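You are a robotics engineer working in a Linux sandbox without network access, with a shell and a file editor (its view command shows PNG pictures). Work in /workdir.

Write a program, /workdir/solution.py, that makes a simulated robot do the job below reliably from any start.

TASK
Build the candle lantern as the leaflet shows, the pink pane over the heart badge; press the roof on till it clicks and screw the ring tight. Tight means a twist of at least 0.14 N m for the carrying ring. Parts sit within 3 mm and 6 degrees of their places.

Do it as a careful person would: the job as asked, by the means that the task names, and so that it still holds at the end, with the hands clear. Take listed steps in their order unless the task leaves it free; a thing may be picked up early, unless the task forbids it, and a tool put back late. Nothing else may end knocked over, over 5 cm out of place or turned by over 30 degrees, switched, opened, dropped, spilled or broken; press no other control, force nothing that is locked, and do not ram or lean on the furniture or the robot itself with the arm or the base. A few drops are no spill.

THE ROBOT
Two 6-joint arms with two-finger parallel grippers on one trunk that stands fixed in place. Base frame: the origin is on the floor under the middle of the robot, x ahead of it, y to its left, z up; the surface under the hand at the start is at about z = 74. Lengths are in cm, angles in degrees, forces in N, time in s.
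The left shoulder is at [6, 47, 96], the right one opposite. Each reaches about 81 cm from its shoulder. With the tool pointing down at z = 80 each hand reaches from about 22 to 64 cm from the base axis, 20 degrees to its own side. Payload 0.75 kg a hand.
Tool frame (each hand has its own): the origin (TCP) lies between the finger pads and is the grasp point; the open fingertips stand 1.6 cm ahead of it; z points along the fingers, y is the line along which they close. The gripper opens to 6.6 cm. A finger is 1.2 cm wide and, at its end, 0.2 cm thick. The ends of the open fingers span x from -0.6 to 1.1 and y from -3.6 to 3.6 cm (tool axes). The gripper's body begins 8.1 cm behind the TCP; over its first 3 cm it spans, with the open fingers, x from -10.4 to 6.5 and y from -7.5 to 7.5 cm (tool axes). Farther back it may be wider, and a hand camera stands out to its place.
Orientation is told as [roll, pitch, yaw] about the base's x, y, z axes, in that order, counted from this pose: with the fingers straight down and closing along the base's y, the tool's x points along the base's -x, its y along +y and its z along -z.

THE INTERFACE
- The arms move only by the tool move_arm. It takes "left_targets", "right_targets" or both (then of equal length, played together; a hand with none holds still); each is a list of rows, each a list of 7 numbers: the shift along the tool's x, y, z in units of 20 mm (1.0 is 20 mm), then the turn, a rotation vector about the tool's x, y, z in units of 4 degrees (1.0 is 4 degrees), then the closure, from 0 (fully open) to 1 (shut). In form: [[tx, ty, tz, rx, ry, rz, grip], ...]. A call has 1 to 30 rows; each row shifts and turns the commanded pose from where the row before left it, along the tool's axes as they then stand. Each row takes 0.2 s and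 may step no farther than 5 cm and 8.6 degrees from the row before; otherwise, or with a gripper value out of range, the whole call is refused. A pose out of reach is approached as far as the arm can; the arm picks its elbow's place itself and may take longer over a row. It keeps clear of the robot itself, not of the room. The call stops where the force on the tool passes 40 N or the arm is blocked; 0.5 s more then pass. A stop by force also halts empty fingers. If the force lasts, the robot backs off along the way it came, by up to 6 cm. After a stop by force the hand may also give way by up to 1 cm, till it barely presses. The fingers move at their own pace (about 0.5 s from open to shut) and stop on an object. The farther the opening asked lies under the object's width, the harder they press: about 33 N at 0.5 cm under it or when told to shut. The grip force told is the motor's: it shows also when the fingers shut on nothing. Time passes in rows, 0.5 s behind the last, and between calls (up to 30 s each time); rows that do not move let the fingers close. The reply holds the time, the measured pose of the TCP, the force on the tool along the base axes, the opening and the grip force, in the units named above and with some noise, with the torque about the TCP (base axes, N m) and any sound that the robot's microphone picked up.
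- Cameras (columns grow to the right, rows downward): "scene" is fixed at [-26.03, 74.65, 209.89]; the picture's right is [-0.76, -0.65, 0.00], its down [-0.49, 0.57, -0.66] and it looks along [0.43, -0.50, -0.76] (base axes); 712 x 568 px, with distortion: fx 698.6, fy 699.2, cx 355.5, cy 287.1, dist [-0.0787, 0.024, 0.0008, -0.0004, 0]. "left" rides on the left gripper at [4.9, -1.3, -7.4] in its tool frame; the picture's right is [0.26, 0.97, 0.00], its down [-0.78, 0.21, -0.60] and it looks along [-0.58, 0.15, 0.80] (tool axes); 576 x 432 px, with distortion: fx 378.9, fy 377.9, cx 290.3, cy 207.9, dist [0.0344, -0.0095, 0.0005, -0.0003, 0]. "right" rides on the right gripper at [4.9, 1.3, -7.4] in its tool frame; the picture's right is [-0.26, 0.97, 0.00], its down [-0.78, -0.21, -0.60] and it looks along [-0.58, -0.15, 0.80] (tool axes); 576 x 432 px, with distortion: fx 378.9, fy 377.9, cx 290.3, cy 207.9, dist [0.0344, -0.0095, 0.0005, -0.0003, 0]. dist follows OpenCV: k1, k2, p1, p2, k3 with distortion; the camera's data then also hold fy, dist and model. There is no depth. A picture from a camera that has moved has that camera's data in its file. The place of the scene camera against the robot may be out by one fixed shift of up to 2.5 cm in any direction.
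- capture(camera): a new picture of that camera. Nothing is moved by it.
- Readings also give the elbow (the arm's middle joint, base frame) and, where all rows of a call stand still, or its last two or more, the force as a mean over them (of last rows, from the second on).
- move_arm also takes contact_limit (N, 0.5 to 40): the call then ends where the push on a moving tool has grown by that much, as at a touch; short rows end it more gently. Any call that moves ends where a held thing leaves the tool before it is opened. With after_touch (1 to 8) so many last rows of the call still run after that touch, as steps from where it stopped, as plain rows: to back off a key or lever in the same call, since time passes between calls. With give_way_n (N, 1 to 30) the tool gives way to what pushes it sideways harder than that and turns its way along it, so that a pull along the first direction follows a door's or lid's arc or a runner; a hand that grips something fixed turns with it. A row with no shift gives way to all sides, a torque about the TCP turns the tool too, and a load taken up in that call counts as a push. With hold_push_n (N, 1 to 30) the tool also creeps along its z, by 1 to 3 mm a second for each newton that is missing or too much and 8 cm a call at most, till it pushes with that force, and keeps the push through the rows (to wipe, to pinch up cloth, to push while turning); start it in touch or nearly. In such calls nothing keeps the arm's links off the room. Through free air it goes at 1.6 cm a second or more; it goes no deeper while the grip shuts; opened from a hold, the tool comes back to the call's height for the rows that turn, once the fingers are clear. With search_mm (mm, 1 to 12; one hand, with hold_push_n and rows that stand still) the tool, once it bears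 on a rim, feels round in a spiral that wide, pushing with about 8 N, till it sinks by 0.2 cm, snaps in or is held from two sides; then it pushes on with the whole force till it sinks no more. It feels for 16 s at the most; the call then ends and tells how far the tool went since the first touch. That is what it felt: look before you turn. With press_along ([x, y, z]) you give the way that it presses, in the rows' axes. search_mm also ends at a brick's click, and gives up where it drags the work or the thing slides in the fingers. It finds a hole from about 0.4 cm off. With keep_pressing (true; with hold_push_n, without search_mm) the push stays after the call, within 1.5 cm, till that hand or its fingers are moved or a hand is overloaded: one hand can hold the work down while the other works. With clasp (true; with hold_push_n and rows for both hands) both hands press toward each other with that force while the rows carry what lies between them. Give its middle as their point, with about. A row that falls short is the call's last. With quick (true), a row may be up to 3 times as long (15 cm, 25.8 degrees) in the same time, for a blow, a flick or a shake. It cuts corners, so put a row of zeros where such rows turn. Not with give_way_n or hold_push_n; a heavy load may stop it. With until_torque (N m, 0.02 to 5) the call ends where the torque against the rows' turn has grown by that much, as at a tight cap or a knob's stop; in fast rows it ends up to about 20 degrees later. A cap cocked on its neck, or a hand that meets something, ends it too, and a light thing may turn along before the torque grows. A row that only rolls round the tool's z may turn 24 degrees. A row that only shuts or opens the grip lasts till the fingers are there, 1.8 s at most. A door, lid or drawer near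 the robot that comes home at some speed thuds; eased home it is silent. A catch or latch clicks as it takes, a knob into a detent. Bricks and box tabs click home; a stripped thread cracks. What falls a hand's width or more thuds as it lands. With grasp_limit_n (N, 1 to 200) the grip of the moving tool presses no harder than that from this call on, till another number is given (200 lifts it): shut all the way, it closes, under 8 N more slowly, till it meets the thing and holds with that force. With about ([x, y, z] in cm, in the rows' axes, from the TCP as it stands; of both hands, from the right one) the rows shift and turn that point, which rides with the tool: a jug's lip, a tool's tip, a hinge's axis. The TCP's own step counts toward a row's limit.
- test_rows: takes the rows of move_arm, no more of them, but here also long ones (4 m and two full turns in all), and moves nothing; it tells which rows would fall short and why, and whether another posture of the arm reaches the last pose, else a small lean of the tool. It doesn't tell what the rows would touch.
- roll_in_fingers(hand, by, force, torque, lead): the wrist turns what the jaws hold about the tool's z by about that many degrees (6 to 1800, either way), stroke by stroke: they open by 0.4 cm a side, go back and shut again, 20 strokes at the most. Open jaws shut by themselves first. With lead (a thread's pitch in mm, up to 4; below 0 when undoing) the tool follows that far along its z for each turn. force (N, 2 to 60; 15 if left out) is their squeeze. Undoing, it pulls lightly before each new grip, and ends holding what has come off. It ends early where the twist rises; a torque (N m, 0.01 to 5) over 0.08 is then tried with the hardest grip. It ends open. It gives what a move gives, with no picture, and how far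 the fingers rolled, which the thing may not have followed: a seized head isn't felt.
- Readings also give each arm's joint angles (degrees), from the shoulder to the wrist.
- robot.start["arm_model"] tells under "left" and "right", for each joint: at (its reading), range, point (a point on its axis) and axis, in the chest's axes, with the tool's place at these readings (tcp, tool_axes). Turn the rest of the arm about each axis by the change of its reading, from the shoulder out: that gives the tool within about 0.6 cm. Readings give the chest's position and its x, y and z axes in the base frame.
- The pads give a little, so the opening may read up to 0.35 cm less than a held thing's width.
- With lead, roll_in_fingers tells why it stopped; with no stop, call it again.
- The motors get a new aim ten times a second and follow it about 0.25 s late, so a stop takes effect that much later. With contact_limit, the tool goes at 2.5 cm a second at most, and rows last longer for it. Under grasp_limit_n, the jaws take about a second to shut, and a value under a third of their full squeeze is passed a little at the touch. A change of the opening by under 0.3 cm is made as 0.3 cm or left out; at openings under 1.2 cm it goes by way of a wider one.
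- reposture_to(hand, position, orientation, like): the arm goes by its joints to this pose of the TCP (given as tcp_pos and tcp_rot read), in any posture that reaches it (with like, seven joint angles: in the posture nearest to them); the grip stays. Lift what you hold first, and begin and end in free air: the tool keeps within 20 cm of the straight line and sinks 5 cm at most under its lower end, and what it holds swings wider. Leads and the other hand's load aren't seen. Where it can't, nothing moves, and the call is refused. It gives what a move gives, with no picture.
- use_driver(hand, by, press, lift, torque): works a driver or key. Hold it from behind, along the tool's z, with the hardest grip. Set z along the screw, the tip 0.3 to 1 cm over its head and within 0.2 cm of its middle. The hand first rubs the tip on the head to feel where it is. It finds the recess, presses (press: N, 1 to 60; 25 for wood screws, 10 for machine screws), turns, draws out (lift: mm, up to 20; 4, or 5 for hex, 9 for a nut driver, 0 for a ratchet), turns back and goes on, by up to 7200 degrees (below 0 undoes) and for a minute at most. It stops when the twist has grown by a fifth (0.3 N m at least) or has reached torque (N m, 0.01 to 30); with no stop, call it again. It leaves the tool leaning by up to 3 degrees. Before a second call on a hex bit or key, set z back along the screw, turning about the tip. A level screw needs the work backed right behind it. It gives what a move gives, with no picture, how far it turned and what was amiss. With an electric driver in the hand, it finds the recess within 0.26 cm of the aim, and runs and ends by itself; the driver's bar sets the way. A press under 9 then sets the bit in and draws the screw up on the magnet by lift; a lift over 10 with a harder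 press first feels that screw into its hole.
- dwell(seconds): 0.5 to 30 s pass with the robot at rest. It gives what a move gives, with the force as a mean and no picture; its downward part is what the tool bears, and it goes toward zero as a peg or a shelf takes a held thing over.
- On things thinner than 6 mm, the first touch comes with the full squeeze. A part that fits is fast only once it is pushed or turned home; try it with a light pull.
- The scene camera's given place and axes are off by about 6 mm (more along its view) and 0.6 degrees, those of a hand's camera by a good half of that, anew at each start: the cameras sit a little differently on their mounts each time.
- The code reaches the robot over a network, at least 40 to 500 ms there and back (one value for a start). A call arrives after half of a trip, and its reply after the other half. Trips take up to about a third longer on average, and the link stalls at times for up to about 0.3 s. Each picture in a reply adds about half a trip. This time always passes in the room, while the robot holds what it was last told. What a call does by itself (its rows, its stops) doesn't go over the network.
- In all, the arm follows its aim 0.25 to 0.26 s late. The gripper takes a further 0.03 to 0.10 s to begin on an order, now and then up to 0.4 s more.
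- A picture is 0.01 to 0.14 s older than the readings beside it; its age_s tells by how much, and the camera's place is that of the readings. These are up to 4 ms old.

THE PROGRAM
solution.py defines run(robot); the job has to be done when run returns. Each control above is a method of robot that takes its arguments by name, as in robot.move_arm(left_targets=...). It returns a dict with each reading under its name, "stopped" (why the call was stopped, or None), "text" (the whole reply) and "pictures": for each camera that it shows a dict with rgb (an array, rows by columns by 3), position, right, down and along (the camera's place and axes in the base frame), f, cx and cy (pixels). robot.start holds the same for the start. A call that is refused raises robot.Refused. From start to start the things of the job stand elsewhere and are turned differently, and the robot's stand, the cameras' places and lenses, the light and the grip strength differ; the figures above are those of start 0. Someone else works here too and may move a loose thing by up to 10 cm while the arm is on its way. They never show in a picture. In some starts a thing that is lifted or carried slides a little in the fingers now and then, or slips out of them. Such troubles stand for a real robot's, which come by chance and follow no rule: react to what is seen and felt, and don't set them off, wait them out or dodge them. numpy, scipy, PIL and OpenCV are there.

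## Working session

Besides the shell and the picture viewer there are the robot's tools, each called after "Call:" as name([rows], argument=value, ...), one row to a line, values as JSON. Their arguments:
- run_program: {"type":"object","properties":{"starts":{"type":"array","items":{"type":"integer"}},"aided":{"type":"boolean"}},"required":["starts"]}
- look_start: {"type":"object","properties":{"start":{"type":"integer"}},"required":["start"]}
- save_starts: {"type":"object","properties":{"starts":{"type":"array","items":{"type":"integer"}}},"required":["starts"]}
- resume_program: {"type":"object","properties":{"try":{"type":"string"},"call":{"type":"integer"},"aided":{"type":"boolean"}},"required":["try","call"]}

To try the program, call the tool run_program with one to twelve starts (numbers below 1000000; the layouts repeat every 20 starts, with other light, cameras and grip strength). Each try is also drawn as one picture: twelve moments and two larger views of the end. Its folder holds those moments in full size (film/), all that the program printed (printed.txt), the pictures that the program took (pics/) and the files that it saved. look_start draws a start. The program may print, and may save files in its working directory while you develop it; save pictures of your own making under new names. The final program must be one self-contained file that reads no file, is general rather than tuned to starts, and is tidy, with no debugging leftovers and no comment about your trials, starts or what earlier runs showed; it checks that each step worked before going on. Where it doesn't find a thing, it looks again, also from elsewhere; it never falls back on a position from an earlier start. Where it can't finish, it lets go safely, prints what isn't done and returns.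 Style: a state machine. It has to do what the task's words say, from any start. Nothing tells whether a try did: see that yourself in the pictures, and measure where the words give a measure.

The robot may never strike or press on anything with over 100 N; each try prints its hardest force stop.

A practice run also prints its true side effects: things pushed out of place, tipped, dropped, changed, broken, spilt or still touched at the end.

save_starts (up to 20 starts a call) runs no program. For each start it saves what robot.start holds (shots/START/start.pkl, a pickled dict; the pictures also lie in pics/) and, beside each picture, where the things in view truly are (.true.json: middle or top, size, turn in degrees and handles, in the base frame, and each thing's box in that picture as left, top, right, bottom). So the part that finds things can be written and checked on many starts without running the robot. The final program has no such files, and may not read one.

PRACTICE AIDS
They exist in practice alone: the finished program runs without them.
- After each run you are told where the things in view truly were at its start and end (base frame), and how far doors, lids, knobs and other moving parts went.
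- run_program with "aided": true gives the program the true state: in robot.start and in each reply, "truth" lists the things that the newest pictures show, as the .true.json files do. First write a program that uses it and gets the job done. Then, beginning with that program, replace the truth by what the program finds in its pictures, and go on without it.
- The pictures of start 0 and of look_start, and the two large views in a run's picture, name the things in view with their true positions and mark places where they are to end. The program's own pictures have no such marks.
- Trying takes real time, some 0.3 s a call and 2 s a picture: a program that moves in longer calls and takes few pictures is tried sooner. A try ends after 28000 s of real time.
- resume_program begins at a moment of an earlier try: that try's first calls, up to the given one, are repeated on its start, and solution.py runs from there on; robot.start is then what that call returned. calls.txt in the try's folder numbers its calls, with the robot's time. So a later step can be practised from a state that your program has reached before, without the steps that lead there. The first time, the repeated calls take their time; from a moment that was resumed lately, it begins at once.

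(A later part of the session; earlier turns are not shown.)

View /workdir/v/a.png

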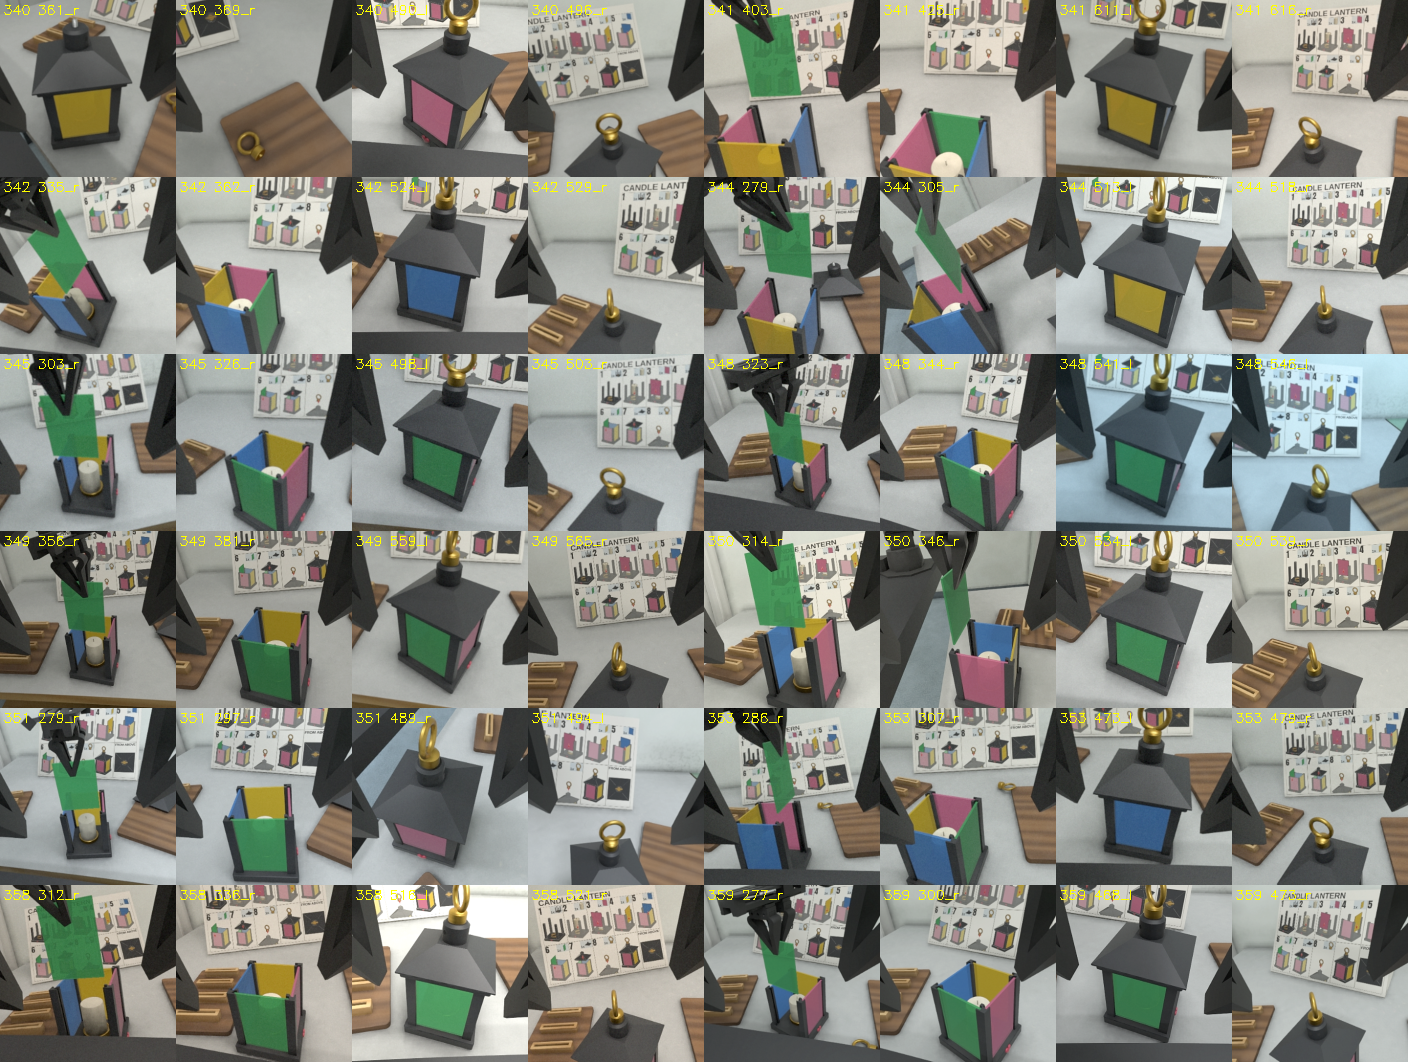

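```bash
cd /workdir && cat > p3.py <<'EOF'
import glob, cv2, numpy as np, os, re
T=[]
for s,idx in ((340,(57,59,60,69,71,80)),(344,(57,59,60,61,62,63))):
    fs=[f for f in sorted(glob.glob('runs/037_start%d/pics/*.png'%s)) if 'scene' not in f]
    for i in idx:
        f=fs[i]; im=cv2.imread(f)[::-1,::-1][40:,70:510]
        im=cv2.resize(np.clip((im/255.)**.75*265,0,255).astype(np.uint8),(220,196),interpolation=cv2.INTER_AREA).copy()
        cv2.putText(im,'%d '%s+os.path.basename(f)[:5],(3,14),0,.45,(0,255,255),1); T.append(im)
cv2.imwrite('v/a.png',np.vstack([np.hstack(T[i:i+6]) for i in range(0,len(T),6)]))
EOF
python p3.py; cat runs/03[67]_*/printed.txt | cut -c1-70 | sort | uniq -c; grep -c -E "DBG|debug|pickle|open\(" solution.py; md5sum solution.py
```

```text
      1 Setback: a move is out of the right arm's reach.
      1 Setback: the blue pane sticks in its rack.
      1 Setback: the frame is no longer where it was.
      2 Setback: the frame is not where it was.
      1 Setback: the right arm was stopped: stopped in row 4 (right hand): the
      1 Setback: the right arm was stopped: stopped in row 8 (right hand): the
     24 The lantern is built.
0
4174b1a3d933ae31729840c94d9b1f0c  solution.py
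```

View /workdir/v/a.png

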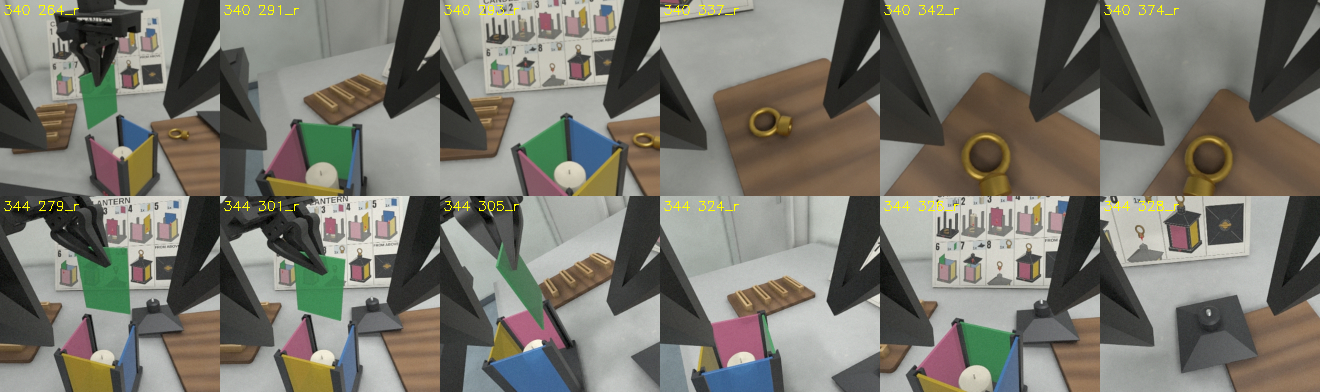

